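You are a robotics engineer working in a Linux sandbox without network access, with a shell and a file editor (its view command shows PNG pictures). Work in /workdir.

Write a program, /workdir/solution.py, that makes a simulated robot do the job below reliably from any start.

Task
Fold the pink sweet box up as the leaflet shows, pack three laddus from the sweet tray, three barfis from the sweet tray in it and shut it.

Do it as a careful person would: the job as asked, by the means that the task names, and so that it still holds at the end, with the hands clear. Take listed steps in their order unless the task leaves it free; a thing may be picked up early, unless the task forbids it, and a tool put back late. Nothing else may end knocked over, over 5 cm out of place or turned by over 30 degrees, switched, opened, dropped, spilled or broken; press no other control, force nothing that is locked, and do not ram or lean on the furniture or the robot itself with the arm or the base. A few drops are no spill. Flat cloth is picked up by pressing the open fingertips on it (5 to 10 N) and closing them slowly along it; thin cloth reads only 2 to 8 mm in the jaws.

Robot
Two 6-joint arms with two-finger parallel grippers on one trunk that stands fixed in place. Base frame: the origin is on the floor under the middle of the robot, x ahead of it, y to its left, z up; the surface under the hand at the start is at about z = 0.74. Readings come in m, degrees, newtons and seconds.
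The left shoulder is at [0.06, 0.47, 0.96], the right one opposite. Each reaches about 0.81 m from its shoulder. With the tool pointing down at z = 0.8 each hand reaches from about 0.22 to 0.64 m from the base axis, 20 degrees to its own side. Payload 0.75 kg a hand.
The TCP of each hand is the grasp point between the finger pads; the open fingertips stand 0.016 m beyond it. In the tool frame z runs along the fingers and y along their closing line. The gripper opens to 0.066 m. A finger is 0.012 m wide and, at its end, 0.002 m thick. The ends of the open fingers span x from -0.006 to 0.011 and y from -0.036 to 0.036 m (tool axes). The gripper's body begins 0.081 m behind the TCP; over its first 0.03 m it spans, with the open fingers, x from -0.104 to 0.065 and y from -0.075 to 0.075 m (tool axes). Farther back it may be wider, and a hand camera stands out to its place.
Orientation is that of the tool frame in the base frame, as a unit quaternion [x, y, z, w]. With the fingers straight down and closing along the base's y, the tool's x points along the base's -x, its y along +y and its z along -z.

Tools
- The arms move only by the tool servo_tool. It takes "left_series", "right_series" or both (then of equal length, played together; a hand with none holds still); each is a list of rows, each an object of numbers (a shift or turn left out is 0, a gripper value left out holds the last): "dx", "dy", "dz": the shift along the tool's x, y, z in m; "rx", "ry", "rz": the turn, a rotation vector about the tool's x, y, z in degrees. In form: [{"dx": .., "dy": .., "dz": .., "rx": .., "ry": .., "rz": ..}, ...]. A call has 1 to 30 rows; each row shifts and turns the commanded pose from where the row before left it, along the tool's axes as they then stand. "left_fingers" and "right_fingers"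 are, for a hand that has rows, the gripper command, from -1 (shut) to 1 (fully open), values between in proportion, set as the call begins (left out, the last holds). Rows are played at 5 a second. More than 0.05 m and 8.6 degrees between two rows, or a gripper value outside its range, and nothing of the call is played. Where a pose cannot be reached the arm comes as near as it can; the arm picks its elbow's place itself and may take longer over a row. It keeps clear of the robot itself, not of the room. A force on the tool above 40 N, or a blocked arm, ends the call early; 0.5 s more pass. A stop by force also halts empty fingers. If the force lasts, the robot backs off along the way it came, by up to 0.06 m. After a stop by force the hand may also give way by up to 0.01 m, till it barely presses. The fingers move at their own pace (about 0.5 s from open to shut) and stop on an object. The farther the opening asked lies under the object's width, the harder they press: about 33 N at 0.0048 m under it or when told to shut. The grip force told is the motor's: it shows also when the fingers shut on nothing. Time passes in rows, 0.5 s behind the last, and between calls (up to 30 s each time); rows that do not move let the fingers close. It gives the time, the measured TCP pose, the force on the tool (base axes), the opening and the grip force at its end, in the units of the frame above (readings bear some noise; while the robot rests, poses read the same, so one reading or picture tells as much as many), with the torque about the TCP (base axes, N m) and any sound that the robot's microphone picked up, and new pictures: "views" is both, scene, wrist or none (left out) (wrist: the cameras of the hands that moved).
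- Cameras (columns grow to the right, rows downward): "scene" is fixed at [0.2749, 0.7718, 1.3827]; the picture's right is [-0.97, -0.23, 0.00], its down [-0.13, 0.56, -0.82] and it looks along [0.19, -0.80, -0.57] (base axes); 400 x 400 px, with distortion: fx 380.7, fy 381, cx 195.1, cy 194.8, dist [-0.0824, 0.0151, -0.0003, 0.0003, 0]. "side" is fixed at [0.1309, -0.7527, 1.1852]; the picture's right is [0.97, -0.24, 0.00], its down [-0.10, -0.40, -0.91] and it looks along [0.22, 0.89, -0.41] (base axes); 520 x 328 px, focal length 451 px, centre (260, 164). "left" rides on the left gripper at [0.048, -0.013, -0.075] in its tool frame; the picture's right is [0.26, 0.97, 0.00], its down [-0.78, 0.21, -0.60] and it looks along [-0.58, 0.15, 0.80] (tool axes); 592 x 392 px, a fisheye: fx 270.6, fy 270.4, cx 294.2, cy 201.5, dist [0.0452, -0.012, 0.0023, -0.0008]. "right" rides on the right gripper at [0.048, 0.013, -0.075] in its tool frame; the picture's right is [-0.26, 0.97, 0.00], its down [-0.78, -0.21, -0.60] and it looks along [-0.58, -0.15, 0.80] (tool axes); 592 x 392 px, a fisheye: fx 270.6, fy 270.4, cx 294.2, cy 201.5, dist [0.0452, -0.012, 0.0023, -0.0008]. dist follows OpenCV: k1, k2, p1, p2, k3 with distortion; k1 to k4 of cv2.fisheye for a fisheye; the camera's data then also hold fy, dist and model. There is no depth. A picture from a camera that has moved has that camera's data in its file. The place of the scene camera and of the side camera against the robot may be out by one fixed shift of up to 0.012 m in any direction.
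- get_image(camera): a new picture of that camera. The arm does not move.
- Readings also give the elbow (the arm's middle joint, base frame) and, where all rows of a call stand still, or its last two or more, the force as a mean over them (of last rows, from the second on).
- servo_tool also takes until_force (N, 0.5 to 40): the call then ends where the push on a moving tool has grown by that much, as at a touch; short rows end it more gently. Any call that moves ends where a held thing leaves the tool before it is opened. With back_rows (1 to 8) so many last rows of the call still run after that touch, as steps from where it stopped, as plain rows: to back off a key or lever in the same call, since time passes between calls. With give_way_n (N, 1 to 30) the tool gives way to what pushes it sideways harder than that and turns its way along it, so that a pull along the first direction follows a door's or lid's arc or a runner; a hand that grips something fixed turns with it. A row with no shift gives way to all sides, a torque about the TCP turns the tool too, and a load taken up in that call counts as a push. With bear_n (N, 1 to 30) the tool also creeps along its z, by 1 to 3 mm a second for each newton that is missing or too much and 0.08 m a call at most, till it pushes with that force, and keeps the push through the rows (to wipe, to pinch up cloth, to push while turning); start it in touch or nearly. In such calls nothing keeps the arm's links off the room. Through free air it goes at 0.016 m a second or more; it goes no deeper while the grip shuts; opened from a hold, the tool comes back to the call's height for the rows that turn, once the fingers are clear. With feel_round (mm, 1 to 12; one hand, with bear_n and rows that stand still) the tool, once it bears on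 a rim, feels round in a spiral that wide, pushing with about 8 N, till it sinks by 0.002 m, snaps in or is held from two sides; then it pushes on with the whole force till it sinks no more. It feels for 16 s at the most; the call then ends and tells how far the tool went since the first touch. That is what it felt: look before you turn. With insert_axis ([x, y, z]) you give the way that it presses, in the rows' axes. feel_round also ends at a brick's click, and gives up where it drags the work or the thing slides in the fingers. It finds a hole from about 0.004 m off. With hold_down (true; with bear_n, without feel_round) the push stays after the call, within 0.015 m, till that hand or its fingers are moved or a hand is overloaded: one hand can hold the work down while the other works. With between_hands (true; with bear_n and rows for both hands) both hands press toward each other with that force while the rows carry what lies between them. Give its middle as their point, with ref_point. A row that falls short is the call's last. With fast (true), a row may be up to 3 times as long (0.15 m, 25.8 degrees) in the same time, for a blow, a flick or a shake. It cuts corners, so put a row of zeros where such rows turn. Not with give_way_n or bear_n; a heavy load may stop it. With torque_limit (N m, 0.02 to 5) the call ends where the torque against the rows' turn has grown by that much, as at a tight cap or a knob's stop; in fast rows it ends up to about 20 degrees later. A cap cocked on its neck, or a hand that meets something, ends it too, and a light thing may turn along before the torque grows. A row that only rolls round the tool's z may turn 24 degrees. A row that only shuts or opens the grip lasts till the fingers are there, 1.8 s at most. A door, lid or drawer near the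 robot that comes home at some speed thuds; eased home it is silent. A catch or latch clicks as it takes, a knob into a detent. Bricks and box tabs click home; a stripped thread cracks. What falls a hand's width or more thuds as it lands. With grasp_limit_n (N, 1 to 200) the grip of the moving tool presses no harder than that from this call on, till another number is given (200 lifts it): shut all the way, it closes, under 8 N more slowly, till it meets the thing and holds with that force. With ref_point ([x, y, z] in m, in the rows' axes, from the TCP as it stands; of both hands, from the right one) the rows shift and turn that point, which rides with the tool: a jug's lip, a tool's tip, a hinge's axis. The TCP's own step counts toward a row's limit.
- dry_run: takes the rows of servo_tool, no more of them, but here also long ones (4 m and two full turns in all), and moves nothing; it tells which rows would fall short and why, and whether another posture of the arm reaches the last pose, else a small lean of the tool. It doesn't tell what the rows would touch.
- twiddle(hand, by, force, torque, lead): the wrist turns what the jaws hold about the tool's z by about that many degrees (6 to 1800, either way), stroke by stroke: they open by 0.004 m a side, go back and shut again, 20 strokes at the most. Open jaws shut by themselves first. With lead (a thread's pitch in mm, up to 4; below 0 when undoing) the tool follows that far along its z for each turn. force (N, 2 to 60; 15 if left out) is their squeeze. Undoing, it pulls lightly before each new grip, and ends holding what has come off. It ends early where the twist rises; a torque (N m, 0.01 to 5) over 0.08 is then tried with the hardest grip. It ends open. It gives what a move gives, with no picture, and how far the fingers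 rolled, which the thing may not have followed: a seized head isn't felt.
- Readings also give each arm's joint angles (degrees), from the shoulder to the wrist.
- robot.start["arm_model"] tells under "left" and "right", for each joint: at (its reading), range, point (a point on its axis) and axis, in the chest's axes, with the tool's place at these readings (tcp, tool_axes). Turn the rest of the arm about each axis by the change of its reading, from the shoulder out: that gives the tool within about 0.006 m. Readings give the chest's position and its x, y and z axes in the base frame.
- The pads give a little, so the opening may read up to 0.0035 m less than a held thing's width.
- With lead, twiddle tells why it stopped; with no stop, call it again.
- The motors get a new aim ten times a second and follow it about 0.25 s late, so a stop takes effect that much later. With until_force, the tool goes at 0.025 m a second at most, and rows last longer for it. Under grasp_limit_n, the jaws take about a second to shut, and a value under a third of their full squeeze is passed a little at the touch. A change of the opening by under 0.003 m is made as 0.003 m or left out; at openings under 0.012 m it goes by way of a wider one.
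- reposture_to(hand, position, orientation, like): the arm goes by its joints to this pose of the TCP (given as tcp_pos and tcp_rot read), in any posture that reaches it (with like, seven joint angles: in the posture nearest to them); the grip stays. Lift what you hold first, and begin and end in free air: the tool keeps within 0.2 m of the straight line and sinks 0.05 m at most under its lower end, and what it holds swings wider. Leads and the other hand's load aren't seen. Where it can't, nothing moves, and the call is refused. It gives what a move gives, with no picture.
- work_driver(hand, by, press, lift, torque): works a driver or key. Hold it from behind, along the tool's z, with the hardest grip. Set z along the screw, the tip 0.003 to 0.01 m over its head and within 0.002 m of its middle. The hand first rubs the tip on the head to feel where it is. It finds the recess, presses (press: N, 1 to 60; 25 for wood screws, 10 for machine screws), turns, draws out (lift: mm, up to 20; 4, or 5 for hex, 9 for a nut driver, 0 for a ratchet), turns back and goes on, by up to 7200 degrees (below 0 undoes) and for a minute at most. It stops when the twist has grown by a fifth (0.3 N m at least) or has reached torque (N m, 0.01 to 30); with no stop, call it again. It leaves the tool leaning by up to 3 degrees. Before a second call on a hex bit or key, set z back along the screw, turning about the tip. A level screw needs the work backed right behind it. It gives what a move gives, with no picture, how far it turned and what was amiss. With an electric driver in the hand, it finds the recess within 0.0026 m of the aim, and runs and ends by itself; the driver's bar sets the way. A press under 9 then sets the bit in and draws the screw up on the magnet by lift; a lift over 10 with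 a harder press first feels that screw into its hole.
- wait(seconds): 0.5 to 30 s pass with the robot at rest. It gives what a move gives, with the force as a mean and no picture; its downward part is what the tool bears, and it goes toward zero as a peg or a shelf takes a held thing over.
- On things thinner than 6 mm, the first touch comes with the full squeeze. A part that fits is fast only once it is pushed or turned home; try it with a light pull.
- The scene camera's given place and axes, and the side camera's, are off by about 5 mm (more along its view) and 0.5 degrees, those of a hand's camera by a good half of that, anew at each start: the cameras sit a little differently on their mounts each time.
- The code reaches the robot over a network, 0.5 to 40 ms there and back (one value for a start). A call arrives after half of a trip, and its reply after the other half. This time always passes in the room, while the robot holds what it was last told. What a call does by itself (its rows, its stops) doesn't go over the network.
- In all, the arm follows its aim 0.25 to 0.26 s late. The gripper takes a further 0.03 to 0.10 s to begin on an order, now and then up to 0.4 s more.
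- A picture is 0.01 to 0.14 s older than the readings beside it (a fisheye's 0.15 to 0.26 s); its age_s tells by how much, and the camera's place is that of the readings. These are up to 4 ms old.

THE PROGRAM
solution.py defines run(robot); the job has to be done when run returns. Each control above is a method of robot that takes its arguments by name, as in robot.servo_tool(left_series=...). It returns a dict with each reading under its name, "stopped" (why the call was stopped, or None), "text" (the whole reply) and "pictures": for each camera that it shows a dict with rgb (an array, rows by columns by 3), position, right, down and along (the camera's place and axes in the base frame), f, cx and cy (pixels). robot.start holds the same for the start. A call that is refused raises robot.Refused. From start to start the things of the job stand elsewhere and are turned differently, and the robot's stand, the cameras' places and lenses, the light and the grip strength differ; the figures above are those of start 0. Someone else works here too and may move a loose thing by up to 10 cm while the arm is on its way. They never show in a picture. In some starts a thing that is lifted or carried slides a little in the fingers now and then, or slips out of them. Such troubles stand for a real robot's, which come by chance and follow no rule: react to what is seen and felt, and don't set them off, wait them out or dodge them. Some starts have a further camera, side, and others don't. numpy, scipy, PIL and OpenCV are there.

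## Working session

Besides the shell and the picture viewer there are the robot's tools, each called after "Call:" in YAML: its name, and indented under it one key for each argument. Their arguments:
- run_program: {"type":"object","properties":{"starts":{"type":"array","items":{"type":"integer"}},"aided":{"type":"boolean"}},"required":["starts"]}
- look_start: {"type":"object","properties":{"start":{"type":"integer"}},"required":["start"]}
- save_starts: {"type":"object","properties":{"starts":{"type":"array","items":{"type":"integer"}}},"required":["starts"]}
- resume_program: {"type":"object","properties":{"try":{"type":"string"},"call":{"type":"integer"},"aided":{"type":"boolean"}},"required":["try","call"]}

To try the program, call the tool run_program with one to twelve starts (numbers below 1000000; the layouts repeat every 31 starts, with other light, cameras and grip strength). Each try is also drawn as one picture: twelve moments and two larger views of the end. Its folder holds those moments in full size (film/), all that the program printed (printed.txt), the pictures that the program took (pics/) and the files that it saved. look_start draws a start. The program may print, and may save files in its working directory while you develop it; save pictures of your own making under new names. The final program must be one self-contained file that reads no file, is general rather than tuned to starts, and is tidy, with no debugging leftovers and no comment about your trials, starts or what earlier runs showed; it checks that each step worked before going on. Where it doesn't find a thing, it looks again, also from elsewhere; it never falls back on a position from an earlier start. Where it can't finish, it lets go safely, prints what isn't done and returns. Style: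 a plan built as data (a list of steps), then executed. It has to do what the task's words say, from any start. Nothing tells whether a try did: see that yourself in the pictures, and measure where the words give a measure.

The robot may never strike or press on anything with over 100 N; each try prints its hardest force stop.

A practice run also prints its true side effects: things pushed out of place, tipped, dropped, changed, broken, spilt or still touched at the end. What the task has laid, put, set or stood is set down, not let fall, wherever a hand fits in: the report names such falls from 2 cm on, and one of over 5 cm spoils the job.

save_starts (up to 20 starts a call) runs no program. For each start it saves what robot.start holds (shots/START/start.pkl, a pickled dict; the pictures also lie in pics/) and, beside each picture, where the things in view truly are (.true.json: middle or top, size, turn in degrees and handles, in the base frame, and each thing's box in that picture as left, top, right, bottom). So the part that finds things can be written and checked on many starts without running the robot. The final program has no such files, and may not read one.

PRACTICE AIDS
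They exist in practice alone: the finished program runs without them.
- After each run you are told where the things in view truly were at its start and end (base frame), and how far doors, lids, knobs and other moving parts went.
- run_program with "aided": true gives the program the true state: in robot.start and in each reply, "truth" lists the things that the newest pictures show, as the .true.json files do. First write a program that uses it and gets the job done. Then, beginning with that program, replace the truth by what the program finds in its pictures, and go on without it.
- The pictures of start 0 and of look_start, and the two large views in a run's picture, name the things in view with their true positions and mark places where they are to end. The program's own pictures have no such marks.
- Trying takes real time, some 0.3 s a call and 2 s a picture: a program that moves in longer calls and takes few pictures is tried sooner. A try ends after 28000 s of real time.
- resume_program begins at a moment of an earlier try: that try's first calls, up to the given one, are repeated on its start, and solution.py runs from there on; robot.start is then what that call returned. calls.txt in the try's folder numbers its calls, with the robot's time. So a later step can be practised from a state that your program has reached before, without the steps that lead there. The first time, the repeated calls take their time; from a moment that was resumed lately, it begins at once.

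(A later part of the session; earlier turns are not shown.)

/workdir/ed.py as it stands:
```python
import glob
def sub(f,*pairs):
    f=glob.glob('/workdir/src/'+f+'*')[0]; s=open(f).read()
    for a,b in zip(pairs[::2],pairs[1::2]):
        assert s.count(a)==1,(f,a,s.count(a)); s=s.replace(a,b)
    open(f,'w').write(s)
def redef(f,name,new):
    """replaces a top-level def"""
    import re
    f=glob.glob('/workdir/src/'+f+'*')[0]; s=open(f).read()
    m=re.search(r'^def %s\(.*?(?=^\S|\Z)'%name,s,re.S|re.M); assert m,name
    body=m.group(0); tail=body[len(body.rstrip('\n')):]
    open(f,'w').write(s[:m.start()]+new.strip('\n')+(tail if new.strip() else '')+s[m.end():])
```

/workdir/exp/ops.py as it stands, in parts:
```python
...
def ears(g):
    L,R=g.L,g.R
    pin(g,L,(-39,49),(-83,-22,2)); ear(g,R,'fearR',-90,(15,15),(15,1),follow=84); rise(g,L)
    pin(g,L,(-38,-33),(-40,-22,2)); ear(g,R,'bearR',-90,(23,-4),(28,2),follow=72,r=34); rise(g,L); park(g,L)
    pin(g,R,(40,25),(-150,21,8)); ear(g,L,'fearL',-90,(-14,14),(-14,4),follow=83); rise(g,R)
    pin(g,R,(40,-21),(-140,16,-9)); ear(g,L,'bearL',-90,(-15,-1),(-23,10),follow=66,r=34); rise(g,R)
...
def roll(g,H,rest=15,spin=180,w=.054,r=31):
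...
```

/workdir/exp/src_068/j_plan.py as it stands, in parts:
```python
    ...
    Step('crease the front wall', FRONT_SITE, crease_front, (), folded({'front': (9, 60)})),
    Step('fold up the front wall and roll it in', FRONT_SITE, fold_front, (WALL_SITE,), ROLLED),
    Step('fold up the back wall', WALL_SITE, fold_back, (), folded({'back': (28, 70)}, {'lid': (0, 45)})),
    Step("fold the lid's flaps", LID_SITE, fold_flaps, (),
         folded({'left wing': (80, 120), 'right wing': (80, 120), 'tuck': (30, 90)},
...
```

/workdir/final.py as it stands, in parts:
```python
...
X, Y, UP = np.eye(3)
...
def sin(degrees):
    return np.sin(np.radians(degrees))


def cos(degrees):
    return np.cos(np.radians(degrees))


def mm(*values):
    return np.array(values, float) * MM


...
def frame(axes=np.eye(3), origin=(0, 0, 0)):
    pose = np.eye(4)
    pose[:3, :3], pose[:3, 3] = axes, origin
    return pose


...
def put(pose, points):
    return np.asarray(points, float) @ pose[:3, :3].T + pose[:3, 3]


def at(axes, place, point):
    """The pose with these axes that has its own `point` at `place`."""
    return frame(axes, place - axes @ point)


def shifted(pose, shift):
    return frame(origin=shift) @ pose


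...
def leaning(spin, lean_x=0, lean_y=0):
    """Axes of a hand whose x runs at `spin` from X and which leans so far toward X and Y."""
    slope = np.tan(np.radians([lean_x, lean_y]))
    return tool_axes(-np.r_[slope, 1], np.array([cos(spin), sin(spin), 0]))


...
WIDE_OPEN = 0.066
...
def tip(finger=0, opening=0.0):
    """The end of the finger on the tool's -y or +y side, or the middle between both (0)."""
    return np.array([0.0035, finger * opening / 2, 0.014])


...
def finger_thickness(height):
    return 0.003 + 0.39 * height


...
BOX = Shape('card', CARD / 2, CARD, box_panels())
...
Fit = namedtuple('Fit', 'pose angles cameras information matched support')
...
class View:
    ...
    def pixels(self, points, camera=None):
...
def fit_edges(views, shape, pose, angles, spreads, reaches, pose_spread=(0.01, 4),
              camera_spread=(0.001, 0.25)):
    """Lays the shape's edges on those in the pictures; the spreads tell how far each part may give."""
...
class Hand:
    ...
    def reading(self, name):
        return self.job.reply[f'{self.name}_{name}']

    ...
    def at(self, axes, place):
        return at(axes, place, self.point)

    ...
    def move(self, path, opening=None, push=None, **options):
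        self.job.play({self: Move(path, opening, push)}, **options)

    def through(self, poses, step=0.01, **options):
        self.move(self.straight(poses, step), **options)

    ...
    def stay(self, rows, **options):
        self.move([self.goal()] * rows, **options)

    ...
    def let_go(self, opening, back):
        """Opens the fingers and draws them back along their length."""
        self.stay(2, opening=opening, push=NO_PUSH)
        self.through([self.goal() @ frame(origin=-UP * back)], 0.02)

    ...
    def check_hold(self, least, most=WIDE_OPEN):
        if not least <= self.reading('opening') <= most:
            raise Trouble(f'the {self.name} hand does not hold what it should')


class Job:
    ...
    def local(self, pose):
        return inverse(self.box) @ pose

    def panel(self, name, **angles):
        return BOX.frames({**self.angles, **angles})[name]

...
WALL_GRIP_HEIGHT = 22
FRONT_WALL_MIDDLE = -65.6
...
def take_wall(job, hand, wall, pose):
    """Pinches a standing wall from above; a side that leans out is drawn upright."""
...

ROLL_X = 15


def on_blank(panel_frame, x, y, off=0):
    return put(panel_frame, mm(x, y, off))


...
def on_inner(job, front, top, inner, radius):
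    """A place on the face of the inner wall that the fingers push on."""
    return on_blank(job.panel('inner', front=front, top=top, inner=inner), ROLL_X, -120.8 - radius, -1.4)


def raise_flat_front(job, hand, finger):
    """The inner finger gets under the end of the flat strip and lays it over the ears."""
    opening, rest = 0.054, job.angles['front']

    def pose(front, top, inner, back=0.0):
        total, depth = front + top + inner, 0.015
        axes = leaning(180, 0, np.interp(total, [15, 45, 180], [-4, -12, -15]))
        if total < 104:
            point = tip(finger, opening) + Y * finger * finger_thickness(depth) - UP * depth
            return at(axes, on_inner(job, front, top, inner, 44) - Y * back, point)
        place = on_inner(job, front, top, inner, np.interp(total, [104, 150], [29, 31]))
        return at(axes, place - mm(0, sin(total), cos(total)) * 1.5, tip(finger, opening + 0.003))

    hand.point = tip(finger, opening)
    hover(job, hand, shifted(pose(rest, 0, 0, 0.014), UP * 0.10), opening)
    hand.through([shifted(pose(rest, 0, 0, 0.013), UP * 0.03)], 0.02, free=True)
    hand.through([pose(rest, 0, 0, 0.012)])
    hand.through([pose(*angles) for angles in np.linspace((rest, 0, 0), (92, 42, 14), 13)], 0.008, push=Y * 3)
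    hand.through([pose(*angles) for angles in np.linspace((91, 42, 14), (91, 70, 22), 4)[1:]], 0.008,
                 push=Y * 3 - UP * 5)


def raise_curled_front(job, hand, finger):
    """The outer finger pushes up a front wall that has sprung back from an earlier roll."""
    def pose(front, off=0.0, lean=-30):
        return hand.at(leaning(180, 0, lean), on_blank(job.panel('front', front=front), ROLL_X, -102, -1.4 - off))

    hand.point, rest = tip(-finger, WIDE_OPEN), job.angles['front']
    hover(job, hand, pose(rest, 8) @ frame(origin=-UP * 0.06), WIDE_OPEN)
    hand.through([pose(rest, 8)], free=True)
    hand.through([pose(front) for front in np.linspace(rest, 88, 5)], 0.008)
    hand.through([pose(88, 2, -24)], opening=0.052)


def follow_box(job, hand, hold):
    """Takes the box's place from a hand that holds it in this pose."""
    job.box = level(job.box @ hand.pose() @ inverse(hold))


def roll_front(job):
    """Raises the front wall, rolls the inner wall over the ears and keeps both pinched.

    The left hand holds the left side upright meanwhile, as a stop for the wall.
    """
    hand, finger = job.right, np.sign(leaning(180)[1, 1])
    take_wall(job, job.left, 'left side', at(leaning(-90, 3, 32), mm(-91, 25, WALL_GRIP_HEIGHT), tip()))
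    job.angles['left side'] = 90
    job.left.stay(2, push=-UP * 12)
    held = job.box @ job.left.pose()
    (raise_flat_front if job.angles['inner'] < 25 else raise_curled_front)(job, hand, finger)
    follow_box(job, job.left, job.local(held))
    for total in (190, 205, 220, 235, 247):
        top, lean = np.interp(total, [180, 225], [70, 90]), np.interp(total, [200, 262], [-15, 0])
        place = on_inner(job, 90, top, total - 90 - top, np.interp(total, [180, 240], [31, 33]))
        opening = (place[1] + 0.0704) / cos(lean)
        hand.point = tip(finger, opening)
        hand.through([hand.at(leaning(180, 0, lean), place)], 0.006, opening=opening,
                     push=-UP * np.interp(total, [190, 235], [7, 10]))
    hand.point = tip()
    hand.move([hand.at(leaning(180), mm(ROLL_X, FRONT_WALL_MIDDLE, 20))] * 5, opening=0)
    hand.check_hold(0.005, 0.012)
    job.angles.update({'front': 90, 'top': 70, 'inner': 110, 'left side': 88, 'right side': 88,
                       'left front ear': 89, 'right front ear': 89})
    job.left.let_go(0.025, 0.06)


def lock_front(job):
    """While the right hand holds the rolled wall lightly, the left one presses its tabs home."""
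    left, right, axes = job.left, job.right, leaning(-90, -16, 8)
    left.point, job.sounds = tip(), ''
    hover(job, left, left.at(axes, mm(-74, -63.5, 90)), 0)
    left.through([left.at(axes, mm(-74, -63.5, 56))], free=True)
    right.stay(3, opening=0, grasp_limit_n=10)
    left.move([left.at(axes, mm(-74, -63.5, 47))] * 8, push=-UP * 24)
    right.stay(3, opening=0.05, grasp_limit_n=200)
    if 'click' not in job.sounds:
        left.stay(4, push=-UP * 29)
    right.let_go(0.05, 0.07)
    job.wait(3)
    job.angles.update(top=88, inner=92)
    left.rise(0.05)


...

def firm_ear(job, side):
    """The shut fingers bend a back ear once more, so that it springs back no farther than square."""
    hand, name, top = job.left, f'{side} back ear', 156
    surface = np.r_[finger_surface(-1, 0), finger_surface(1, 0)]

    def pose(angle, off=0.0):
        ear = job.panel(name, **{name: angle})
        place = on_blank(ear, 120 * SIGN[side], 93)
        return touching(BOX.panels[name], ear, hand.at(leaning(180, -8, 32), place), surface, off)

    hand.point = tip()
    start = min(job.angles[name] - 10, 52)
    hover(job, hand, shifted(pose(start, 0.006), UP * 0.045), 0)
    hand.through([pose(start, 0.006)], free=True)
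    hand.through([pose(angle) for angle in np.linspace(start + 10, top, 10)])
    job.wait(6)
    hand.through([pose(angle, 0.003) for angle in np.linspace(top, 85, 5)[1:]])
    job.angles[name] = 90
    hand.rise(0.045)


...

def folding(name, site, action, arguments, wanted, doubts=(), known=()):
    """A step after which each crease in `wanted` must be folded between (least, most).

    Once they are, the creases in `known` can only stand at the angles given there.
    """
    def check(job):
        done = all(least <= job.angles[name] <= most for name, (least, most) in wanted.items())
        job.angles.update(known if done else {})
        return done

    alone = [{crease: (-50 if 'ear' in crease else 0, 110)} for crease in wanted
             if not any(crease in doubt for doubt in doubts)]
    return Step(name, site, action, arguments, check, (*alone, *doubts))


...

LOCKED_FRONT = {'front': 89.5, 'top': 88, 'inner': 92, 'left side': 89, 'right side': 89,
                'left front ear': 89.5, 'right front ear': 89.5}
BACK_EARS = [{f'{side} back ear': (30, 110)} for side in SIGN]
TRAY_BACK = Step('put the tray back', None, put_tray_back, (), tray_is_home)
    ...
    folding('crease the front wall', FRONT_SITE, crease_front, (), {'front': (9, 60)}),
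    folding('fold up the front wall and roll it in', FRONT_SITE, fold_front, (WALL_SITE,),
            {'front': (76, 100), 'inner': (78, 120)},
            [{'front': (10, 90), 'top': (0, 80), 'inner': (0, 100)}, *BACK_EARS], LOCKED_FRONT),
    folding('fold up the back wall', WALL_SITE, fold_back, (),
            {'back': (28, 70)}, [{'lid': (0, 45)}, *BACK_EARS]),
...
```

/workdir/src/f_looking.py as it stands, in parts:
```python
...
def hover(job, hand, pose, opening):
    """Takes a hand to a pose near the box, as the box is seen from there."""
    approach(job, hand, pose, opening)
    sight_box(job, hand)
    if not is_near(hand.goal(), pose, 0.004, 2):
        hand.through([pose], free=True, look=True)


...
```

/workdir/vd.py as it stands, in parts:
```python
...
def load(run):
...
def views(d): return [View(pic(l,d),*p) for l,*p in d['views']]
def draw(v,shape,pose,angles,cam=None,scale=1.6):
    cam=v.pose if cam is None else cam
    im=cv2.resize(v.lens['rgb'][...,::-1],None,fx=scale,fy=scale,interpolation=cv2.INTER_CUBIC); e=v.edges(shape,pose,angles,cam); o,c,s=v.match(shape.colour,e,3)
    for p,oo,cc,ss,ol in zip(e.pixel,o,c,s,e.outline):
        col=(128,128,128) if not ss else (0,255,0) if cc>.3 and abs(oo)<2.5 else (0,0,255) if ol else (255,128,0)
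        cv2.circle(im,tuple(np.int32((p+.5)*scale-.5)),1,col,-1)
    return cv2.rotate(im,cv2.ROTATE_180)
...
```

```bash
cd /workdir; f(){ ./st $1 12 12 150 | sed 's/fold_front>//; s/roll_front>/>/; s/raise_flat_front/rff/; s/raise_curled_front/rcf/' ; }; f 070_start5 | sed -n 21,32p; echo; f 070_start7 | sed -n 21,26p; echo; f 070_start6 | grep -a -B1 -A14 "rcf>hover" | grep -v renew | head -42
```

```text
188 495s >rff R3 e-1.6,0.1,-2.0 F-0,-3,1 o53.8/0  
    follow_box err 8.1,2.2,0.8 -> err 8.3,2.5,1.0
189 496s roll_front R2 e-0.3,-4.3,-8.3 F-1,-4,0 o40.7/0  feL86 
190 497s roll_front R2 e-0.2,-5.5,-8.6 F-0,-4,0 o37.7/0  
191 498s roll_front R2 e0.5,-5.5,-10.2 F-1,-4,1 o34.7/0  
192 499s roll_front R2 e0.9,-5.5,-10.2 F-1,-5,2 o28.7/0  
193 500s roll_front R1 e1.0,-4.0,-8.9 F-0,-3,2 o22.5/0  
194 502s roll_front R5 e1.1,-5.7,-10.8 F-0,-4,1  
!! TROUBLE the right hand does not hold what it should >check_hold
195 503s stand_back L2 e-0.0,-0.3,0.7 F2,-0,-1 o2.0/33 [331,116,742,-21] 
196 504s stand_back>let_go L2 e0.1,-0.6,1.4 F2,-1,-2 o50.1/0  sL82 feL84 
197 505s stand_back>let_go L3 e-0.8,-0.4,-0.5 F1,-1,-2 o50.1/0  

204 519s >renew  
205 521s roll_front R5 e-1.4,0.2,-5.2 F-2,-4,2 o18.8/28 [341,123,741,-25] in78 top86 sR89 
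!! TROUBLE the right hand does not hold what it should >check_hold
206 522s stand_back L2 e-0.2,0.0,0.9 F1,-2,-6 o1.7/33 [341,123,742,-25] in81 top84 
207 523s stand_back>let_go L2 e0.4,-0.9,3.5 F0,-1,-2 o49.6/0 [343,125,742,-25] in109 fr90 top71 sL88 
208 524s stand_back>let_go L3 e0.4,-0.2,2.3 F-0,-0,-1 o49.6/0  

243 583s roll_front L2 e2.4,-0.5,0.9 F4,-5,13 o2.0/22 [337,115,741,-20] 
244 587s >rcf>hover R14 e2.2,-4.0,0.7 F-0,-3,1 o66.0/0 [336,116,741,-20] 
    sight_box (337,122,-21.0) moved 5.1,1.8,-0.2 err 1.4,5.9,-1.0 m165 s0.96
245 588s >rcf>hover R1 e1.7,-1.6,-0.5 F-1,-4,0 o66.0/0  
246 589s >rcf R6 e0.5,1.1,0.8 F-0,-2,-0 o66.0/0  
247 591s >rcf R5 e3.4,-4.0,-3.1 F-1,-8,-1 o66.0/0 [338,119,742,-19,t1] fr82 feR88 sR80 
248 592s >rcf R1 e6.5,-5.2,-4.9 F-1,-9,0 o53.0/9 [341,121,743,-17,t1] in18 top60 fr79 
    follow_box err -3.6,0.9,-4.0 -> err -2.2,4.4,-3.3
249 593s roll_front R3 e8.3,-5.3,-5.5 F0,-7,1 o47.9/22 [342,124,741,-16] in23 top77 fr68 feR86 sR85 
250 594s roll_front R2 e8.5,-3.7,1.2 F0,-11,13 o47.6/21  
251 595s roll_front R2 e8.6,-1.2,6.4 F0,-11,16 o47.3/20  top80 fr70 feR89 sR86 
252 596s roll_front R2 e8.5,0.5,6.5 F0,-7,14 o46.2/18  in28 top85 sR90 
253 598s roll_front R1 e8.5,2.8,7.9 F1,-4,13 o45.6/21  in38 top78 
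254 599s roll_front R5 e5.2,3.5,2.4 F-1,1,8 o44.5/19 [340,121,741,-18] in54 top66 
!! TROUBLE the right hand does not hold what it should >check_hold
255 600s stand_back L2 e0.2,0.0,0.8 F1,-2,-5 o2.0/22 [340,121,742,-19] in56 top64 
256 601s stand_back>let_go L2 e1.0,-1.0,3.0 F-0,0,-1 o49.6/0 [339,120,742,-19] 
257 602s stand_back>let_go L3 e-0.6,-0.7,0.8 F2,-1,-2 o49.6/0  
--
274 635s roll_front L2 e2.7,-0.2,-0.3 F3,-2,13 o2.0/22 [339,114,741,-20] 
275 638s >rcf>hover R13 e4.7,-0.9,0.2 F-0,-2,1 o66.0/0 [339,115,741,-20] 
    sight_box (342,118,-21.2) moved 8.0,-1.3,-0.6 err 2.9,3.2,-1.2 m167 s0.90
276 639s >rcf>hover R1 e0.1,0.1,0.7 F1,-2,0 o66.0/0 [338,115,741,-20] 
277 641s >rcf R6 e-0.7,-0.8,1.9 F-1,-3,2 o66.0/0  
278 643s >rcf R6 e0.6,-3.4,-3.7 F-0,-8,1 o66.0/0 [340,116,741,-19] fr83 feR89 sR80 
279 644s >rcf R1 e3.3,-4.2,-5.8 F-0,-8,0 o53.0/4 [342,119,742,-18] in41 top53 
    follow_box err -0.1,-0.8,-3.2 -> err 1.4,2.1,-2.5
280 645s roll_front R3 e3.8,-1.9,-3.7 F0,-5,6 o46.2/19 [343,121,741,-17] in60 fr74 feR87 sR86 
281 647s roll_front R2 e3.9,-0.7,0.5 F1,-5,10 o44.5/19  in65 sR87 
282 648s roll_front R2 e3.7,1.1,0.7 F1,2,7 o39.8/20  in85 top44 fr78 sR89 
283 650s roll_front R2 e3.4,3.1,3.5 F1,1,9 o36.4/18 [343,120,741,-18] in104 fr82 top30 feR89 
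284 651s roll_front R1 e2.3,3.8,3.8 F2,2,8 o34.0/20 [342,119,741,-18] in114 fr84 top23 
285 652s roll_front R5 e-1.2,-5.6,-13.3 F-1,-1,0 o8.5/22 [338,116,742,-21] fr90 in112 top68 
286 653s >let_go L2 e2.0,0.2,0.9 F0,-0,-2 o25.2/0  beL68 
287 654s >let_go L3 e1.8,0.8,2.0 F2,-0,-1 o25.2/0  
288 657s fold_front R11 e7.3,-1.7,3.9 F-3,-4,3 o8.5/22 [392,46,745,-25,t2] 
289 658s fold_front R1 e5.8,-0.5,4.1 F-1,-4,2 o8.5/21 [391,48,745,-25,t2] 
```

```bash
cd /workdir
grep -a "^=== 12" runs/070*/log.txt | cut -c1-30,68-; grep -a "fit_box.* top" runs/070_start[567]/log.txt | cut -c10-16,26-140;  grep -a "fit_box.* fr [0-9/.?]* [0-9.]*s$" runs/070*/log.txt | cut -c10-16,26-140
cat > x3.py <<'E'
from ed import *
redef('h','raise_flat_front','''
def raise_flat_front(job, hand, finger):
    """The inner finger gets behind the end of the strip and pushes it up over the ears."""
    opening, start = 0.064, np.array([job.angles[name] for name in ('front', 'top', 'inner')])
    if start[1:].sum() < 30:
        start = np.array([min(start[0], 12), 0, 0])

    def pose(front, top, inner, back=0.0):
        total, depth = front + top + inner, 0.015
        axes = leaning(180, 0, np.interp(total, [15, 45, 130, 168], [-4, -12, -14, -28]))
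        if total < 104:
            point = tip(finger, opening) + Y * finger * finger_thickness(depth) - UP * depth
            return at(axes, on_inner(job, front, top, inner, 44) - Y * back, point)
        place = on_inner(job, front, top, inner, np.interp(total, [104, 150], [29, 31]))
        place = place - mm(0, sin(total), cos(total)) * 1.5 - Y * back
        return at(axes, place, tip(finger, opening + 0.003))

    hand.point = tip(finger, opening)
    hover(job, hand, shifted(pose(*start, 0.014), UP * 0.10), opening)
    hand.through([shifted(pose(*start, 0.013), UP * 0.03)], 0.02, free=True)
    hand.through([pose(*start, 0.012)])
    states = np.linspace(start, np.maximum(start, (92, 42, 14)), 13)
    hand.through([pose(*state) for state in states], 0.008, push=Y * 3)
    hand.through([pose(91, 58, 19)], 0.008, push=Y * 3 - UP * 2)
''')
redef('h','raise_curled_front','''
def raise_curled_front(job, hand, finger):
    """The outer finger pushes up a front wall that has sprung back from an earlier roll."""
    def pose(front, off=0.0):
        wall = job.panel('front', front=front)
        return hand.at(leaning(180, 0, -45), on_blank(wall, ROLL_X, -104, -1.4 - off))

    hand.point, rest = tip(-finger, WIDE_OPEN), job.angles['front']
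    hover(job, hand, pose(rest, 8) @ frame(origin=-UP * 0.06), WIDE_OPEN)
    hand.through([pose(rest, 8)], free=True)
    hand.through([pose(front) for front in np.linspace(rest, 90, 5)], 0.008, push=Y * 6)
    hand.through([pose(90)], opening=0.052)
''')
redef('h','roll_front','''
def roll_front(job):
    """Raises the front wall, rolls the inner wall over the ears and keeps both pinched.

    The left hand holds the left side upright meanwhile, as a stop for the wall. The right hand's
    outer finger keeps the wall against that stop, while its inner one bends the inner wall down.
    """
    hand, finger = job.right, np.sign(leaning(180)[1, 1])
    hold = at(leaning(-90, 3, 32), mm(-91, 25, WALL_GRIP_HEIGHT), tip())
    take_wall(job, job.left, 'left side', hold)
    job.angles['left side'] = 90
    job.left.stay(3, push=-UP * 19)
    held, curled = job.box @ job.left.pose(), job.angles['top'] + job.angles['inner'] > 80
    (raise_curled_front if curled else raise_flat_front)(job, hand, finger)
    follow_box(job, job.left, job.local(held))
    for total, slack in ((168, 0.01), (168, 0), (188, 0), (205, 0), (220, 0), (235, 0), (247, 0)):
        top = np.interp(total, [168, 180, 225], [58, 70, 90])
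        lean = np.interp(total, [168, 200, 262], [-28, -15, 0])
        place = on_inner(job, 90, top, total - 90 - top, np.interp(total, [180, 240], [31, 33]))
        opening = (place[1] + 0.0704) / cos(lean) + slack
        hand.point = tip(finger, opening)
        push = Y * np.interp(total, [205, 235], [5, 1]) - UP * np.interp(total, [168, 190, 235], [2, 7, 10])
        hand.through([hand.at(leaning(180, 0, lean), place + Y * 0.002)], 0.006,
                     opening=opening, push=push)
    hand.point = tip()
    pinch = hand.at(leaning(180), mm(ROLL_X, FRONT_WALL_MIDDLE, 20))
    hand.move([pinch] * 5, opening=0, push=-UP * 10)
    if hand.reading('opening') > 0.012:
        hand.move([hand.pose()] * 4, push=UP * 4)
        hand.move([pinch] * 3, push=-UP * 10)
    hand.check_hold(0.005, 0.012)
    job.angles.update(LOCKED_FRONT, top=70, inner=110)
    job.left.let_go(0.025, 0.06)
''')
sub('h','ROLL_X = 15\n',"""ROLL_X = 15
LOCKED_FRONT = {'front': 89.5, 'top': 88, 'inner': 92, 'left side': 89, 'right side': 89,
                'left front ear': 89.5, 'right front ear': 89.5}
""")
sub('j',"""LOCKED_FRONT = {'front': 89.5, 'top': 88, 'inner': 92, 'left side': 89, 'right side': 89,
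                'left front ear': 89.5, 'right front ear': 89.5}
""","""ROLL_STAGES = [{'front': (10, 90), 'top': (0, 80), 'inner': (0, 100)},
               {'front': (10, 55), 'top': (0, 60), 'inner': (0, 20)}]
""","[{'front': (10, 90), 'top': (0, 80), 'inner': (0, 100)}, *BACK_EARS]","ROLL_STAGES + BACK_EARS")
E
python x3.py; ./stub "stop=13,tries=1"; python dry2.py 0
```

```text
runs/070_start1/log.txt:=== 12n @197
runs/070_start4/log.txt:=== 12n @207
runs/070_start5/log.txt:=== 12n @172
runs/070_start6/log.txt:=== 12n @208
runs/070_start7/log.txt:=== 12n @187
runs/070_start8/log.txt:=== 12n @180
start5/  fit_box (336,122,-20.7) err 5.2,5.6,0.3 m510 s0.90 fr 15/? top -7/1.1 in -3/0.1 beL 75/75.6 beR 73/? 2.1s
start5/  fit_box (398,49,-26.6) err 6.6,6.2,0.4 m553 s0.85 fr 77/89.4 top 90/93.8 in 87/85.2 beL 76/75.6 beR 73/? 2.3s
start6/  fit_box (360,168,-22.1) err -2.4,6.7,-1.1 m405 s0.72 fr 44/? top 11/50.1 in 56/12.1 beL 74/74.4 beR 75/73.1 2.3s
start6/  fit_box (343,136,-19.4) err -2.3,6.1,-0.4 m439 s0.72 fr 45/? top 41/50.2 in 46/30.5 beL 75/74.4 beR 75/73.0 2.1s
start6/  fit_box (389,53,-24.7) err -1.5,4.5,-0.7 m503 s0.84 fr 78/89.4 top 76/93.9 in 91/85.2 beL 68/68.3 beR 73/? 2.1s
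start7/  fit_box (340,128,-24.0) err -2.1,2.9,0.0 m545 s0.91 fr 86/? top 55/74.8 in 66/? beL 77/77.5 beR 80/77.1 2.3s
start7/  fit_box (396,49,-25.9) err -0.7,3.7,0.1 m516 s0.81 fr 78/89.4 top 79/93.9 in 92/85.2 beL 69/69.6 beR 76/? 2.2s
start1/  fit_box (344,131,-25.3) err 3.6,-3.1,-0.3 m503 s0.87 fr 14/? 1.0s
start4/  fit_box (340,130,-22.7) err 9.4,5.4,-0.7 m479 s0.86 fr 14/? 1.1s
start5/  fit_box (345,130,-25.2) err 5.6,5.3,0.8 m499 s0.91 fr 14/? 1.1s
start6/  fit_box (343,130,-24.0) err -2.6,5.4,0.0 m510 s0.87 fr 15/? 1.1s
start7/  fit_box (340,127,-23.9) err -1.3,3.8,0.1 m507 s0.86 fr 15/? 1.1s
start8/  fit_box (341,131,-24.1) err 3.3,1.6,-0.1 m500 s0.89 fr 14/? 1.1s
0 352 l5 r5 bring2:10 l5 r5 bring11:7 bring14:7 bring15:7
   15 l bring>shift_box>take_wall {'plat': 10}
   15 l bring>shift_box {'box': 1}
   21 l shut_lid {'box': 1}
```

```bash
cd /workdir; grep -a "heard" runs/070*/log.txt runs/068*/log.txt | sed 's/ e[-0-9].*{/ {/; s/runs.//; s/.log.txt//' | cut -c1-120; cat > x2.py <<'E'
from vd import *
d=[d for d in load('070_start5') if d['kind']=='box' and d['step']==12 and d['doubts']][-1]
V=views(d); f=Fit(*d['fit']); ims=[]
T={**f.angles,'front':89.4,'top':93.8,'inner':85.2}
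g=fit_edges(V,BOX,f.pose,T,{},(6,4,3))
for v,c,c2 in zip(V,f.cameras,g.cameras):
    p=v.pixels(put(f.pose,mm(0,-66,25))[None])[0]; p=(np.array([592,392])-p)*4
    row=[]
    for A,P,cc in((f.angles,f.pose,c),(T,g.pose,c2)):
        im=draw(v,BOX,P,A,cc,4); x,y=int(max(p[0]-350,0)),int(max(p[1]-250,0)); row.append(cv2.copyMakeBorder(im,0,500,0,700,0)[y:y+500,x:x+700])
    ims.append(np.hstack(row))
cv2.imwrite('v/m.png',np.vstack(ims)); print(f.matched,f.support,g.matched,g.support)
E
python x2.py
```

```text
070_start1:230 566s fold_front>lock_front L4 {'heard': 'click, click'}
070_start4:232 573s fold_front>lock_front R3 {'heard': 'click, click'}
070_start5:227 558s fold_front>lock_front R3 {'heard': 'click, click'}
070_start6:294 667s fold_front>lock_front R3 {'heard': 'click, click'}
070_start7:236 570s fold_front>lock_front L8 {'heard': 'click, click'}
070_start8:206 520s fold_front>lock_front R3 {'heard': 'click, click'}
068_start1:235 584s fold_front>lock_front L8 {'heard': 'click, click'}
068_start2:271 642s fold_front>lock_front R3 {'heard': 'click, click'}
068_start3:218 522s fold_front>lock_front L4 {'heard': 'click, click'}
068_start4:243 592s fold_front>lock_front L8 {'heard': 'click, click'}
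553 0.852017937219731 528 0.9328703703703703
```

View /workdir/v/m.png

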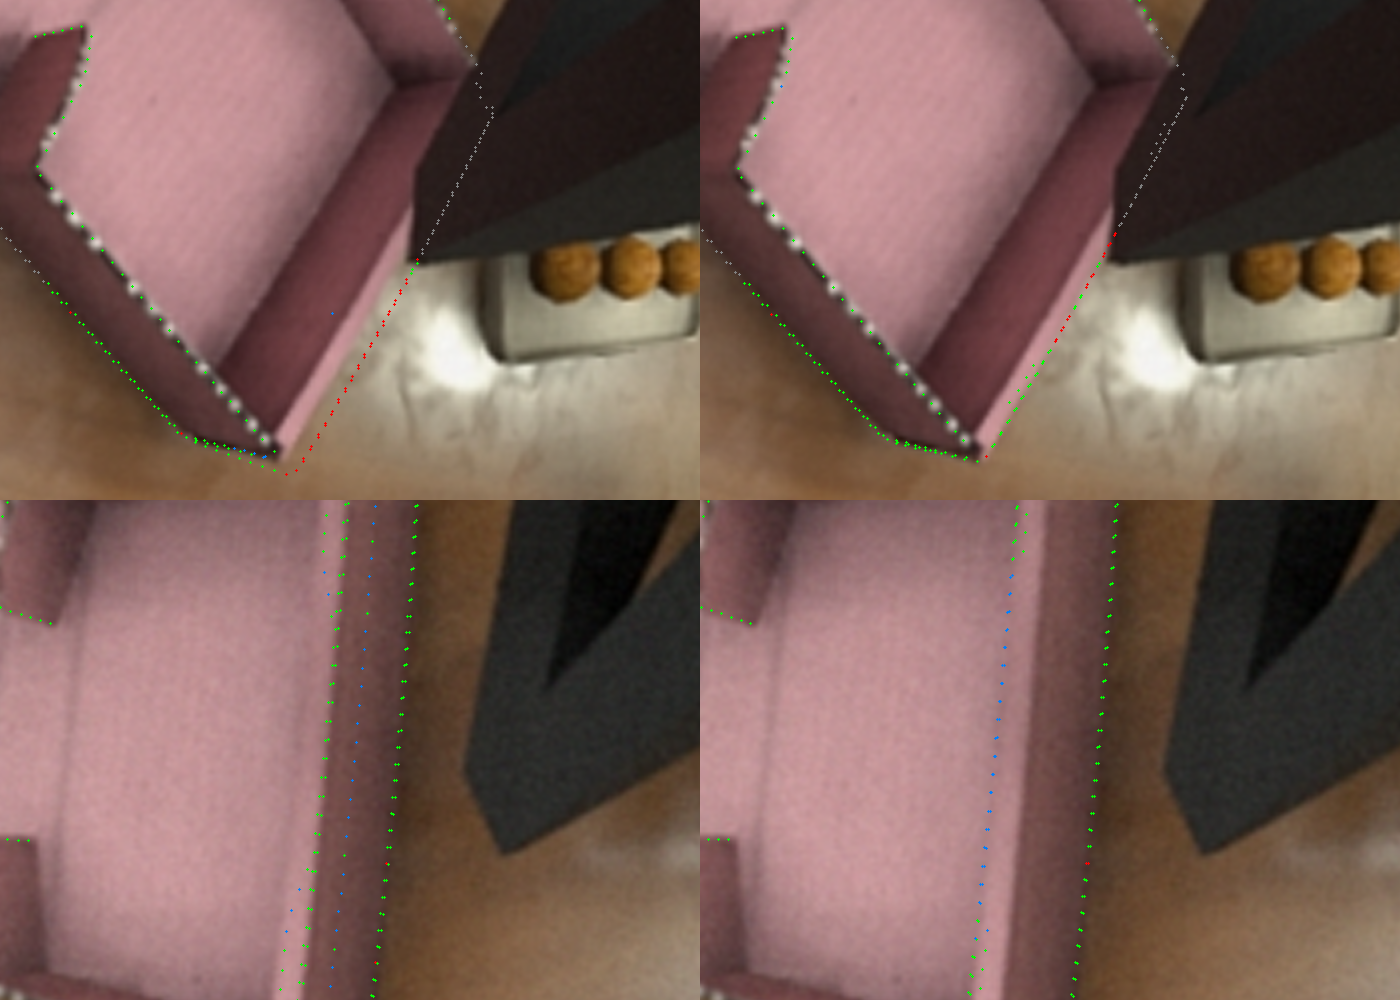

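```bash
cd /workdir; cat > x3.py <<'E'
from ed import *
sub('j','''def folding(name, site, action, arguments, wanted, doubts=(), known=()):
    """A step after which each crease in `wanted` must be folded between (least, most).

    Once they are, the creases in `known` can only stand at the angles given there.
    """
    def check(job):
        done = all(least <= job.angles[name] <= most for name, (least, most) in wanted.items())
        job.angles.update(known if done else {})
        return done
''','''def folding(name, site, action, arguments, wanted, doubts=()):
    """A step after which each crease in `wanted` must be folded between (least, most)."""
    def check(job):
        return all(least <= job.angles[crease] <= most for crease, (least, most) in wanted.items())
''','''    folding('fold up the front wall and roll it in', FRONT_SITE, fold_front, (WALL_SITE,),
            {'front': (76, 100), 'inner': (78, 120)},
            ROLL_STAGES + BACK_EARS, LOCKED_FRONT),
''','''    Step('fold up the front wall and roll it in', FRONT_SITE, fold_front, (WALL_SITE,),
         front_is_locked, ROLL_STAGES + BACK_EARS),
''')
sub('h','''    left.point, job.sounds = tip(), ''
''','''    left.point, clicks = tip(), job.sounds.count('click')
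''',"""    if 'click' not in job.sounds:""","""    if job.sounds.count('click') == clicks:""",
'''def firm_ear(job, side):''','''def front_is_locked(job):
    """Whether the tabs have clicked and the wall stands, which then fixes all angles round it."""
    locked = 'click' in job.sounds and job.angles['front'] > 68
    if locked:
        job.angles.update(LOCKED_FRONT)
    return locked


def firm_ear(job, side):''')
E
python x3.py; ./stub "stop=13,tries=2"
cat > rl <<'E'
#!/bin/bash
# roll summary of the latest runs matching $1
./st $1 12 12 140 | sed 's/fold_front>//; s/roll_front>/>/; s/raise_flat_front/rff/; s/raise_curled_front/rcf/; s/roll_front //; s/{.stopped.*/STOP/' | grep -av "renew\|watch\|let_go\|take_wall\|stand_back\|hover" | cut -d' ' -f3-
E
chmod +x rl
```

```text
(no output)
```

Call:
resume_program:
  try: "070_start6"
  call: 208
  aided: true

```text
start 6: the program ran to its end; ended at 647 s after 75 calls; force stops 0; side effects: sw tray was pushed out of place; picture: runs/071_start6/film.png
truly, at the start (base frame, m): pink sweet box middle [0.378, 0.214, 0.741], turned -104.0 degrees; laddu middle [0.399, -0.158, 0.76], turned -90.0 degrees; pink sweet box inside top [0.38, 0.214, 0.743], turned -104.0 degrees; laddu middle [0.547, -0.131, 0.76], turned -170.0 degrees; laddu middle [0.473, -0.144, 0.76], turned -130.0 degrees; barfi middle [0.459, -0.07, 0.754], turned 101.0 degrees; barfi middle [0.533, -0.056, 0.754], turned 96.0 degrees; barfi middle [0.385, -0.083, 0.754], turned 106.0 degrees; sweet tray middle [0.466, -0.107, 0.747], turned 100.0 degrees; pink sweet box right front ear middle [0.259, 0.128, 0.741], turned to -0.0 degrees (shut 90.0, open 0.0); pink sweet box right side middle [0.35, 0.104, 0.741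], turned to 0.0 degrees (shut 90.0, open 0.0); pink sweet box front wall middle [0.289, 0.237, 0.741], turned to -0.0 degrees (shut 90.0, open 0.0); pink sweet box wall top middle [0.264, 0.244, 0.741], turned to -0.0 degrees (shut 90.0, open 0.0); pink sweet box inner wall middle [0.24, 0.25, 0.741], turned to 0.0 degrees (shut 90.0, open 0.0); pink sweet box right back ear middle [0.438, 0.081, 0.741], turned to 0.0 degrees (shut 90.0, open 0.0); pink sweet box back wall middle [0.467, 0.192, 0.741], turned to -0.0 degrees (shut 90.0, open 0.0)
truly, at the end (base frame, m): pink sweet box middle [0.387, 0.054, 0.742], turned -24.0 degrees; laddu middle [0.349, -0.228, 0.76], turned -100.0 degrees; pink sweet box inside top [0.387, 0.055, 0.743], turned -24.0 degrees; laddu middle [0.498, -0.227, 0.76], turned -178.0 degrees; laddu middle [0.423, -0.228, 0.76], turned -140.0 degrees; barfi middle [0.423, -0.153, 0.754], turned 92.0 degrees; barfi middle [0.497, -0.153, 0.754], turned 85.0 degrees; barfi middle [0.35, -0.152, 0.754], turned 95.0 degrees; pink sweet box wall top middle [0.36, -0.007, 0.786], turned to 91.2 degrees (shut 90.0, open 0.0); pink sweet box front wall middle [0.358, -0.01, 0.764], turned to 89.3 degrees (shut 90.0, open 0.0); pink sweet box inner wall middle [0.361, -0.003, 0.764], turned to 87.9 degrees (shut 90.0, open 0.0); pink sweet box left back ear middle [0.355, 0.15, 0.764], turned to 68.2 degrees (shut 90.0, open 0.0); pink sweet box left lid wing middle [0.366, 0.261, 0.742], turned to 0.5 degrees (shut 90.0, open 0.0); pink sweet box left front ear middle [0.302, 0.019, 0.764], turned to 89.6 degrees (shut 90.0, open 0.0); pink sweet box right front ear middle [0.417, -0.032, 0.764], turned to 89.6 degrees (shut 90.0, open 0.0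); pink sweet box left side middle [0.303, 0.091, 0.764], turned to 89.4 degrees (shut 90.0, open 0.0)
truly, parts that move: pink sweet box right front ear turns from 90 (shut) to 0 (open) degrees: -0 at the start, -6.5 to 139.6 on the way, 89.6 at the end; pink sweet box right side turns from 90 (shut) to 0 (open) degrees: 0 at the start, 0 to 137.6 on the way, 89.4 at the end; pink sweet box front wall turns from 90 (shut) to 0 (open) degrees: -0 at the start, -0 to 90.6 on the way, 89.3 at the end; pink sweet box wall top turns from 90 (shut) to 0 (open) degrees: -0 at the start, -0 to 91.2 on the way, 91.2 at the end; pink sweet box inner wall turns from 90 (shut) to 0 (open) degrees: 0 at the start, 0 to 113.2 on the way, 87.9 at the end; pink sweet box right back ear turns from 90 (shut) to 0 (open) degrees: 0 at the start, -6.5 to 125.5 on the way, 73.2 at the end; pink sweet box back wall turns from 90 (shut) to 0 (open) degrees: -0 at the start, -0.8 to 0.1 on the way, 0 at the end; pink sweet box left front ear turns from 90 (shut) to 0 (open) degrees: -0 at the start, -4.9 to 143.5 on the way, 89.6 at the end
```

```bash
cd /workdir; ./rl 071
```

```text
fold up the front wall and roll it in @208
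  sight_box (342,129,-24.2) moved -1.0,-1.3,-0.2 err -3.6,4.1,-0.2 m77 s0.93
L3 e-0.1,0.1,-0.5 F-0,-1,22 o2.0/22 [345,125,741,-24] 
  sight_box (344,126,-24.0) moved 1.2,-3.0,0.1 err -1.4,1.1,-0.0 m29 s0.52 m30 s0.38
>rff R4 e0.1,-0.7,1.3 F-0,0,2 o66.0/0  
>rff R4 e0.8,-1.4,2.1 F-1,-10,14 o66.0/0  
>rff R26 e2.9,4.2,4.4 F-0,0,3 o66.0/0 [349,130,741,-22] top56 in11 fr80 feR90 feL89 
>rff R2 e3.0,4.5,6.5 F1,4,3 o66.0/0  top67 feR95 
  follow_box err -5.4,-3.9,-2.0 -> err -2.2,-0.9,-1.0
R3 e0.0,2.5,2.9 F-0,-5,3 o52.0/0  top70 in9 fr87 feR104 sR82 
R1 e0.0,0.9,0.9 F0,-6,2 o43.2/3  fr90 
R3 e0.1,1.8,1.1 F-0,-10,9 o42.5/1 [349,130,741,-21] in29 feR102 sR87 
R2 e0.9,-0.3,-0.8 F0,-6,6 o33.3/3 [350,131,741,-21] in57 feR93 
R2 e0.8,-0.2,-3.4 F1,-4,6 o33.7/1  in66 fr88 top76 feR91 
R2 e0.4,-1.6,-5.1 F0,-2,5 o26.9/1  in79 top78 
R1 e-0.1,-2.3,-8.0 F-0,-3,3 o22.4/2 [349,130,741,-22] in89 
R5 e-4.3,-2.0,-8.8 F-1,-4,-2 o8.5/22 [346,126,744,-24,t1] fr90 in110 top70 
fold_front R12 e9.4,-0.4,-1.1 F-2,-4,3 o8.5/22 [399,44,743,-25,t1] 
fold_front R1 e2.1,1.9,-1.3 F1,1,0 o8.2/22 [393,49,743,-25,t1] 
  follow_box err -3.0,1.0,-1.0 -> err 0.1,1.8,-1.2
  sight_box (393,51,-26.2) moved 0.0,0.0,0.0 err 1.1,0.8,-1.2 m90 s0.36
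 fit_box (398,59,-25.4) err -2.5,4.8,-0.4 m485 s0.81 fr 51/52.0 top 38/42.6 in 44/65.6 fr 51/52.0 top 38/42.6 in 44/65.6 beL 70/68.4 beR 7
it does not look right afterwards 
  sight_box (397,58,-25.6) moved -1.6,-0.8,-0.2 err -4.1,3.9,-0.6 m56 s0.95
bring>shift_box L12 e0.5,1.7,-1.3 F2,-1,-2 o2.0/21 [338,118,742,-20] 
 fit_box (336,124,-20.2) err -2.5,5.6,-0.2 m474 s0.80 0.1s
  sight_box (334,123,-20.6) moved -1.8,-0.3,-0.4 err -4.3,5.2,-0.6 m78 s0.81
L3 e0.7,0.3,-1.2 F0,1,24 o2.0/22 [336,118,741,-20] 
  sight_box (338,121,-20.4) moved 4.3,-2.0,0.2 err 2.0,3.2,-0.4 m114 s0.85
>rcf R6 e-1.5,-2.2,-0.1 F-0,-1,2 o65.6/0  
>rcf R5 e0.5,-1.9,-1.9 F0,-6,1 o66.0/1 [338,120,742,-19] top40 in63 beL68 fr90 feR94 
>rcf R1 e1.9,-2.0,-1.8 F-0,-6,1 o53.0/1 [341,123,742,-17] 
  follow_box err -3.0,-1.8,-3.4 -> err -0.4,1.2,-2.1
R4 e-2.1,1.7,2.6 F-1,-6,2 o52.4/1 [341,123,741,-17] fr81 feR88 
R1 e-2.5,-0.6,-1.9 F0,-9,0 o43.2/2  fr90 feR94 
R3 e-2.6,-1.0,-2.1 F0,-10,5 o41.1/3  in70 
R2 e-2.2,-0.8,3.3 F1,-3,4 o37.7/4 [341,124,741,-17] in78 STOP
R2 e-2.2,-0.4,-1.2 F-1,-3,0 o35.7/0 [342,124,742,-17] in89 top48 fr87 feR89 STOP
R2 e-4.7,-2.7,-7.3 F-0,-4,3 o27.2/1  in99 top61 
R1 e-5.9,-0.9,-7.9 F-1,-4,3 o22.4/1 [342,125,741,-17] fr89 in102 top62 
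R5 e-10.0,-1.1,-13.2 F1,9,4 o8.2/22 [339,123,741,-19] in113 top67 beL66 sR88 
fold_front R12 e4.4,1.8,3.0 F-1,-3,2 o8.5/22 [393,50,744,-25,t1] 
fold_front R1 e-2.9,5.2,3.6 F-0,1,0 o8.2/22 [386,56,745,-25,t2] 
  follow_box err 4.0,-6.0,-1.0 -> err 2.2,0.3,-0.3
  sight_box (384,59,-25.0) moved -4.0,2.3,0.3 err -1.8,2.6,-0.0 m104 s0.49
lock_front L4 e2.0,0.2,2.4 F-0,-1,5 o0.0/16 [386,55,744,-24,t1] 
lock_front R3 e-3.1,4.3,2.1 F-0,-2,-0 o8.5/11 [386,55,743,-24,t1] 
lock_front L8 e2.3,-0.6,7.7 F-1,2,29 o0.0/17 [387,54,742,-24] in110 top70 
lock_front R3 e-3.5,4.0,1.3 F1,-1,0 o50.3/0  in93 top86 sL89 {'heard': 'click, click'}
lock_front>wait  
lock_front>rise L2 e2.1,-1.5,6.4 F-0,0,1 o0.0/17  
lock_front>rise L3 e-1.2,0.4,-0.9 F0,0,-0 o0.0/17  
 fit_box (385,57,-24.5) err -2.0,3.5,-0.5 m556 s0.87 fr 79/89.3 top 93/91.2 in 96/87.9 fr 79/89.3 top 93/91.2 in 96/87.9 beL 68/68.2 beR 7
647s cpu 7 {'feR': 90, 'sR': 89, 'fr': 89, 'top': 91, 'in': 88, 'beR': 73, 'bk': 0, 'feL': 90, 'sL': 89, 'beL': 68, 'lid': 0, 'wL': 
```

```bash
cd /workdir; grep -a -B1 -A1 "not where" runs/071*/log.txt | cut -c1-150; ./st 070_start6 1 1 140 | grep -av "let_go" | head -30; grep -a -h "fit_tray\|shift_tray (" runs/070_start[14578]/log.txt | head -0; ./st 070_start1 1 1 140 | grep -a "tray R\|tray (" 
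```

```text
230 556s fold_front>lock_front>hover L13 e3.2,1.7,-0.4 F1,0,2 o0.0/16 [392,50,743,-25,t1] 
!! TROUBLE the box is not where it was fold_front>lock_front>hover>sight_box
    sight_box (393,51,-26.2) moved 0.0,0.0,0.0 err 1.1,0.8,-1.2 m90 s0.36
=== 1 put the tray aside @15
16 54s put_tray_aside>find_tray>tray_views R11 e0.1,-0.2,-0.1 F2,-2,-1 o66.0/0  
    fit_tray (466,-104,99.3) moved -0.4,-1.0,0.1 err -0.4,3.0,-0.7 m83 s0.73
17 56s put_tray_aside>shift_tray>swing R7 e-1.8,-0.5,2.2 F-1,1,2 o34.0/0  
    shift_tray (468,-103,99.5) moved 2.0,0.6,0.2 err 1.6,3.6,-0.5 m65 s0.96
18 58s put_tray_aside>shift_tray R8 e0.9,2.3,1.7 F-0,-1,1 o34.0/0  
19 60s put_tray_aside>shift_tray>grip R4 e0.2,3.2,1.1 F1,-0,5 o2.7/22  
20 63s put_tray_aside>shift_tray R12 e-2.2,-3.3,1.3 F-4,2,1 o2.7/22  
23 68s tray_is_aside>find_tray>tray_views R8 e1.6,-1.7,-2.9 F3,-2,-1 o66.0/0  
    fit_tray (431,-176,90.2) moved -0.6,0.2,0.2 err -1.6,4.2,-0.8 m86 s0.70
!! TROUBLE it does not look right afterwards 
24 68s stand_back L2 e0.6,-0.1,1.9 F-1,1,-0 o66.0/0  
25 69s stand_back R2 e0.0,-0.1,-0.3 F-3,2,1 o66.0/0  
26 70s put_tray_aside>find_tray>tray_views R3 e0.0,-0.7,-0.5 F3,-2,-0 o66.0/0  
    fit_tray (431,-176,90.2) moved -0.1,-0.1,-0.0 err -1.7,4.2,-0.8 m88 s0.70
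27 73s put_tray_aside>shift_tray>swing R8 e0.1,0.1,0.1 F-0,1,1 o34.0/0  
    shift_tray (433,-176,90.6) moved 2.0,-0.3,0.3 err 0.3,3.9,-0.4 m50 s0.93
28 75s put_tray_aside>shift_tray R8 e0.0,1.2,1.7 F1,-1,4 o34.0/0  
29 76s put_tray_aside>shift_tray>grip R4 e1.0,2.4,1.6 F2,-2,7 o2.7/22  
30 77s put_tray_aside>shift_tray R2 e-3.3,-0.6,1.7 F-3,2,1 o2.7/22  
33 82s tray_is_aside>find_tray>tray_views R9 e-1.8,-1.1,-1.6 F-0,0,-2 o66.0/0  
    fit_tray (428,-177,90.3) moved 0.8,0.6,0.3 err -0.9,3.6,-0.7 m84 s0.70
!! TROUBLE it does not look right afterwards 
34 83s stand_back L2 e-0.1,0.1,1.4 F0,1,-0 o66.0/0  
35 84s stand_back R2 e-0.3,0.4,1.0 F4,-2,-1 o66.0/0  
36 85s put_tray_aside>find_tray>tray_views R3 e-0.0,-0.1,-0.6 F-4,2,0 o66.0/0  
    fit_tray (428,-178,90.3) moved -0.1,-0.1,0.0 err -1.0,3.5,-0.7 m84 s0.69
37 87s put_tray_aside>shift_tray>swing R8 e1.0,1.5,-0.3 F-0,1,1 o34.0/0  
    shift_tray (430,-178,90.7) moved 2.1,-0.1,0.4 err 1.0,3.4,-0.3 m48 s0.92
38 90s put_tray_aside>shift_tray R8 e0.6,2.2,3.9 F0,-1,2 o34.0/0  
    fit_tray (488,-57,-59.8) moved -0.3,-1.0,0.2 err -0.6,-5.9,-0.8 m78 s0.80
    shift_tray (490,-56,-59.6) moved 1.3,1.3,0.2 err 0.7,-4.6,-0.6 m76 s1.00
18 61s put_tray_aside>shift_tray R8 e0.1,0.5,-0.1 F1,0,1 o34.0/0  
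20 66s put_tray_aside>shift_tray R18 e-3.6,-1.0,0.1 F-3,3,-2 o2.5/31  
    fit_tray (439,-179,-87.2) moved 1.4,-1.0,-0.4 err -0.6,-4.0,-0.2 m90 s0.73
    fit_tray (440,-179,-87.2) moved 0.3,-0.1,0.7 err -0.3,-4.2,-0.2 m91 s0.73
    shift_tray (439,-181,-87.1) moved -1.1,-1.8,0.2 err -1.4,-6.0,-0.1 m42 s0.82
28 80s put_tray_aside>shift_tray R8 e-0.1,-0.4,1.3 F0,0,0 o34.0/0  
30 82s put_tray_aside>shift_tray R2 e-5.4,-0.3,1.3 F-2,3,0 o2.5/31  
    fit_tray (438,-181,-88.6) moved 0.7,-0.5,-0.2 err -0.6,-4.5,-0.6 m88 s0.72
```

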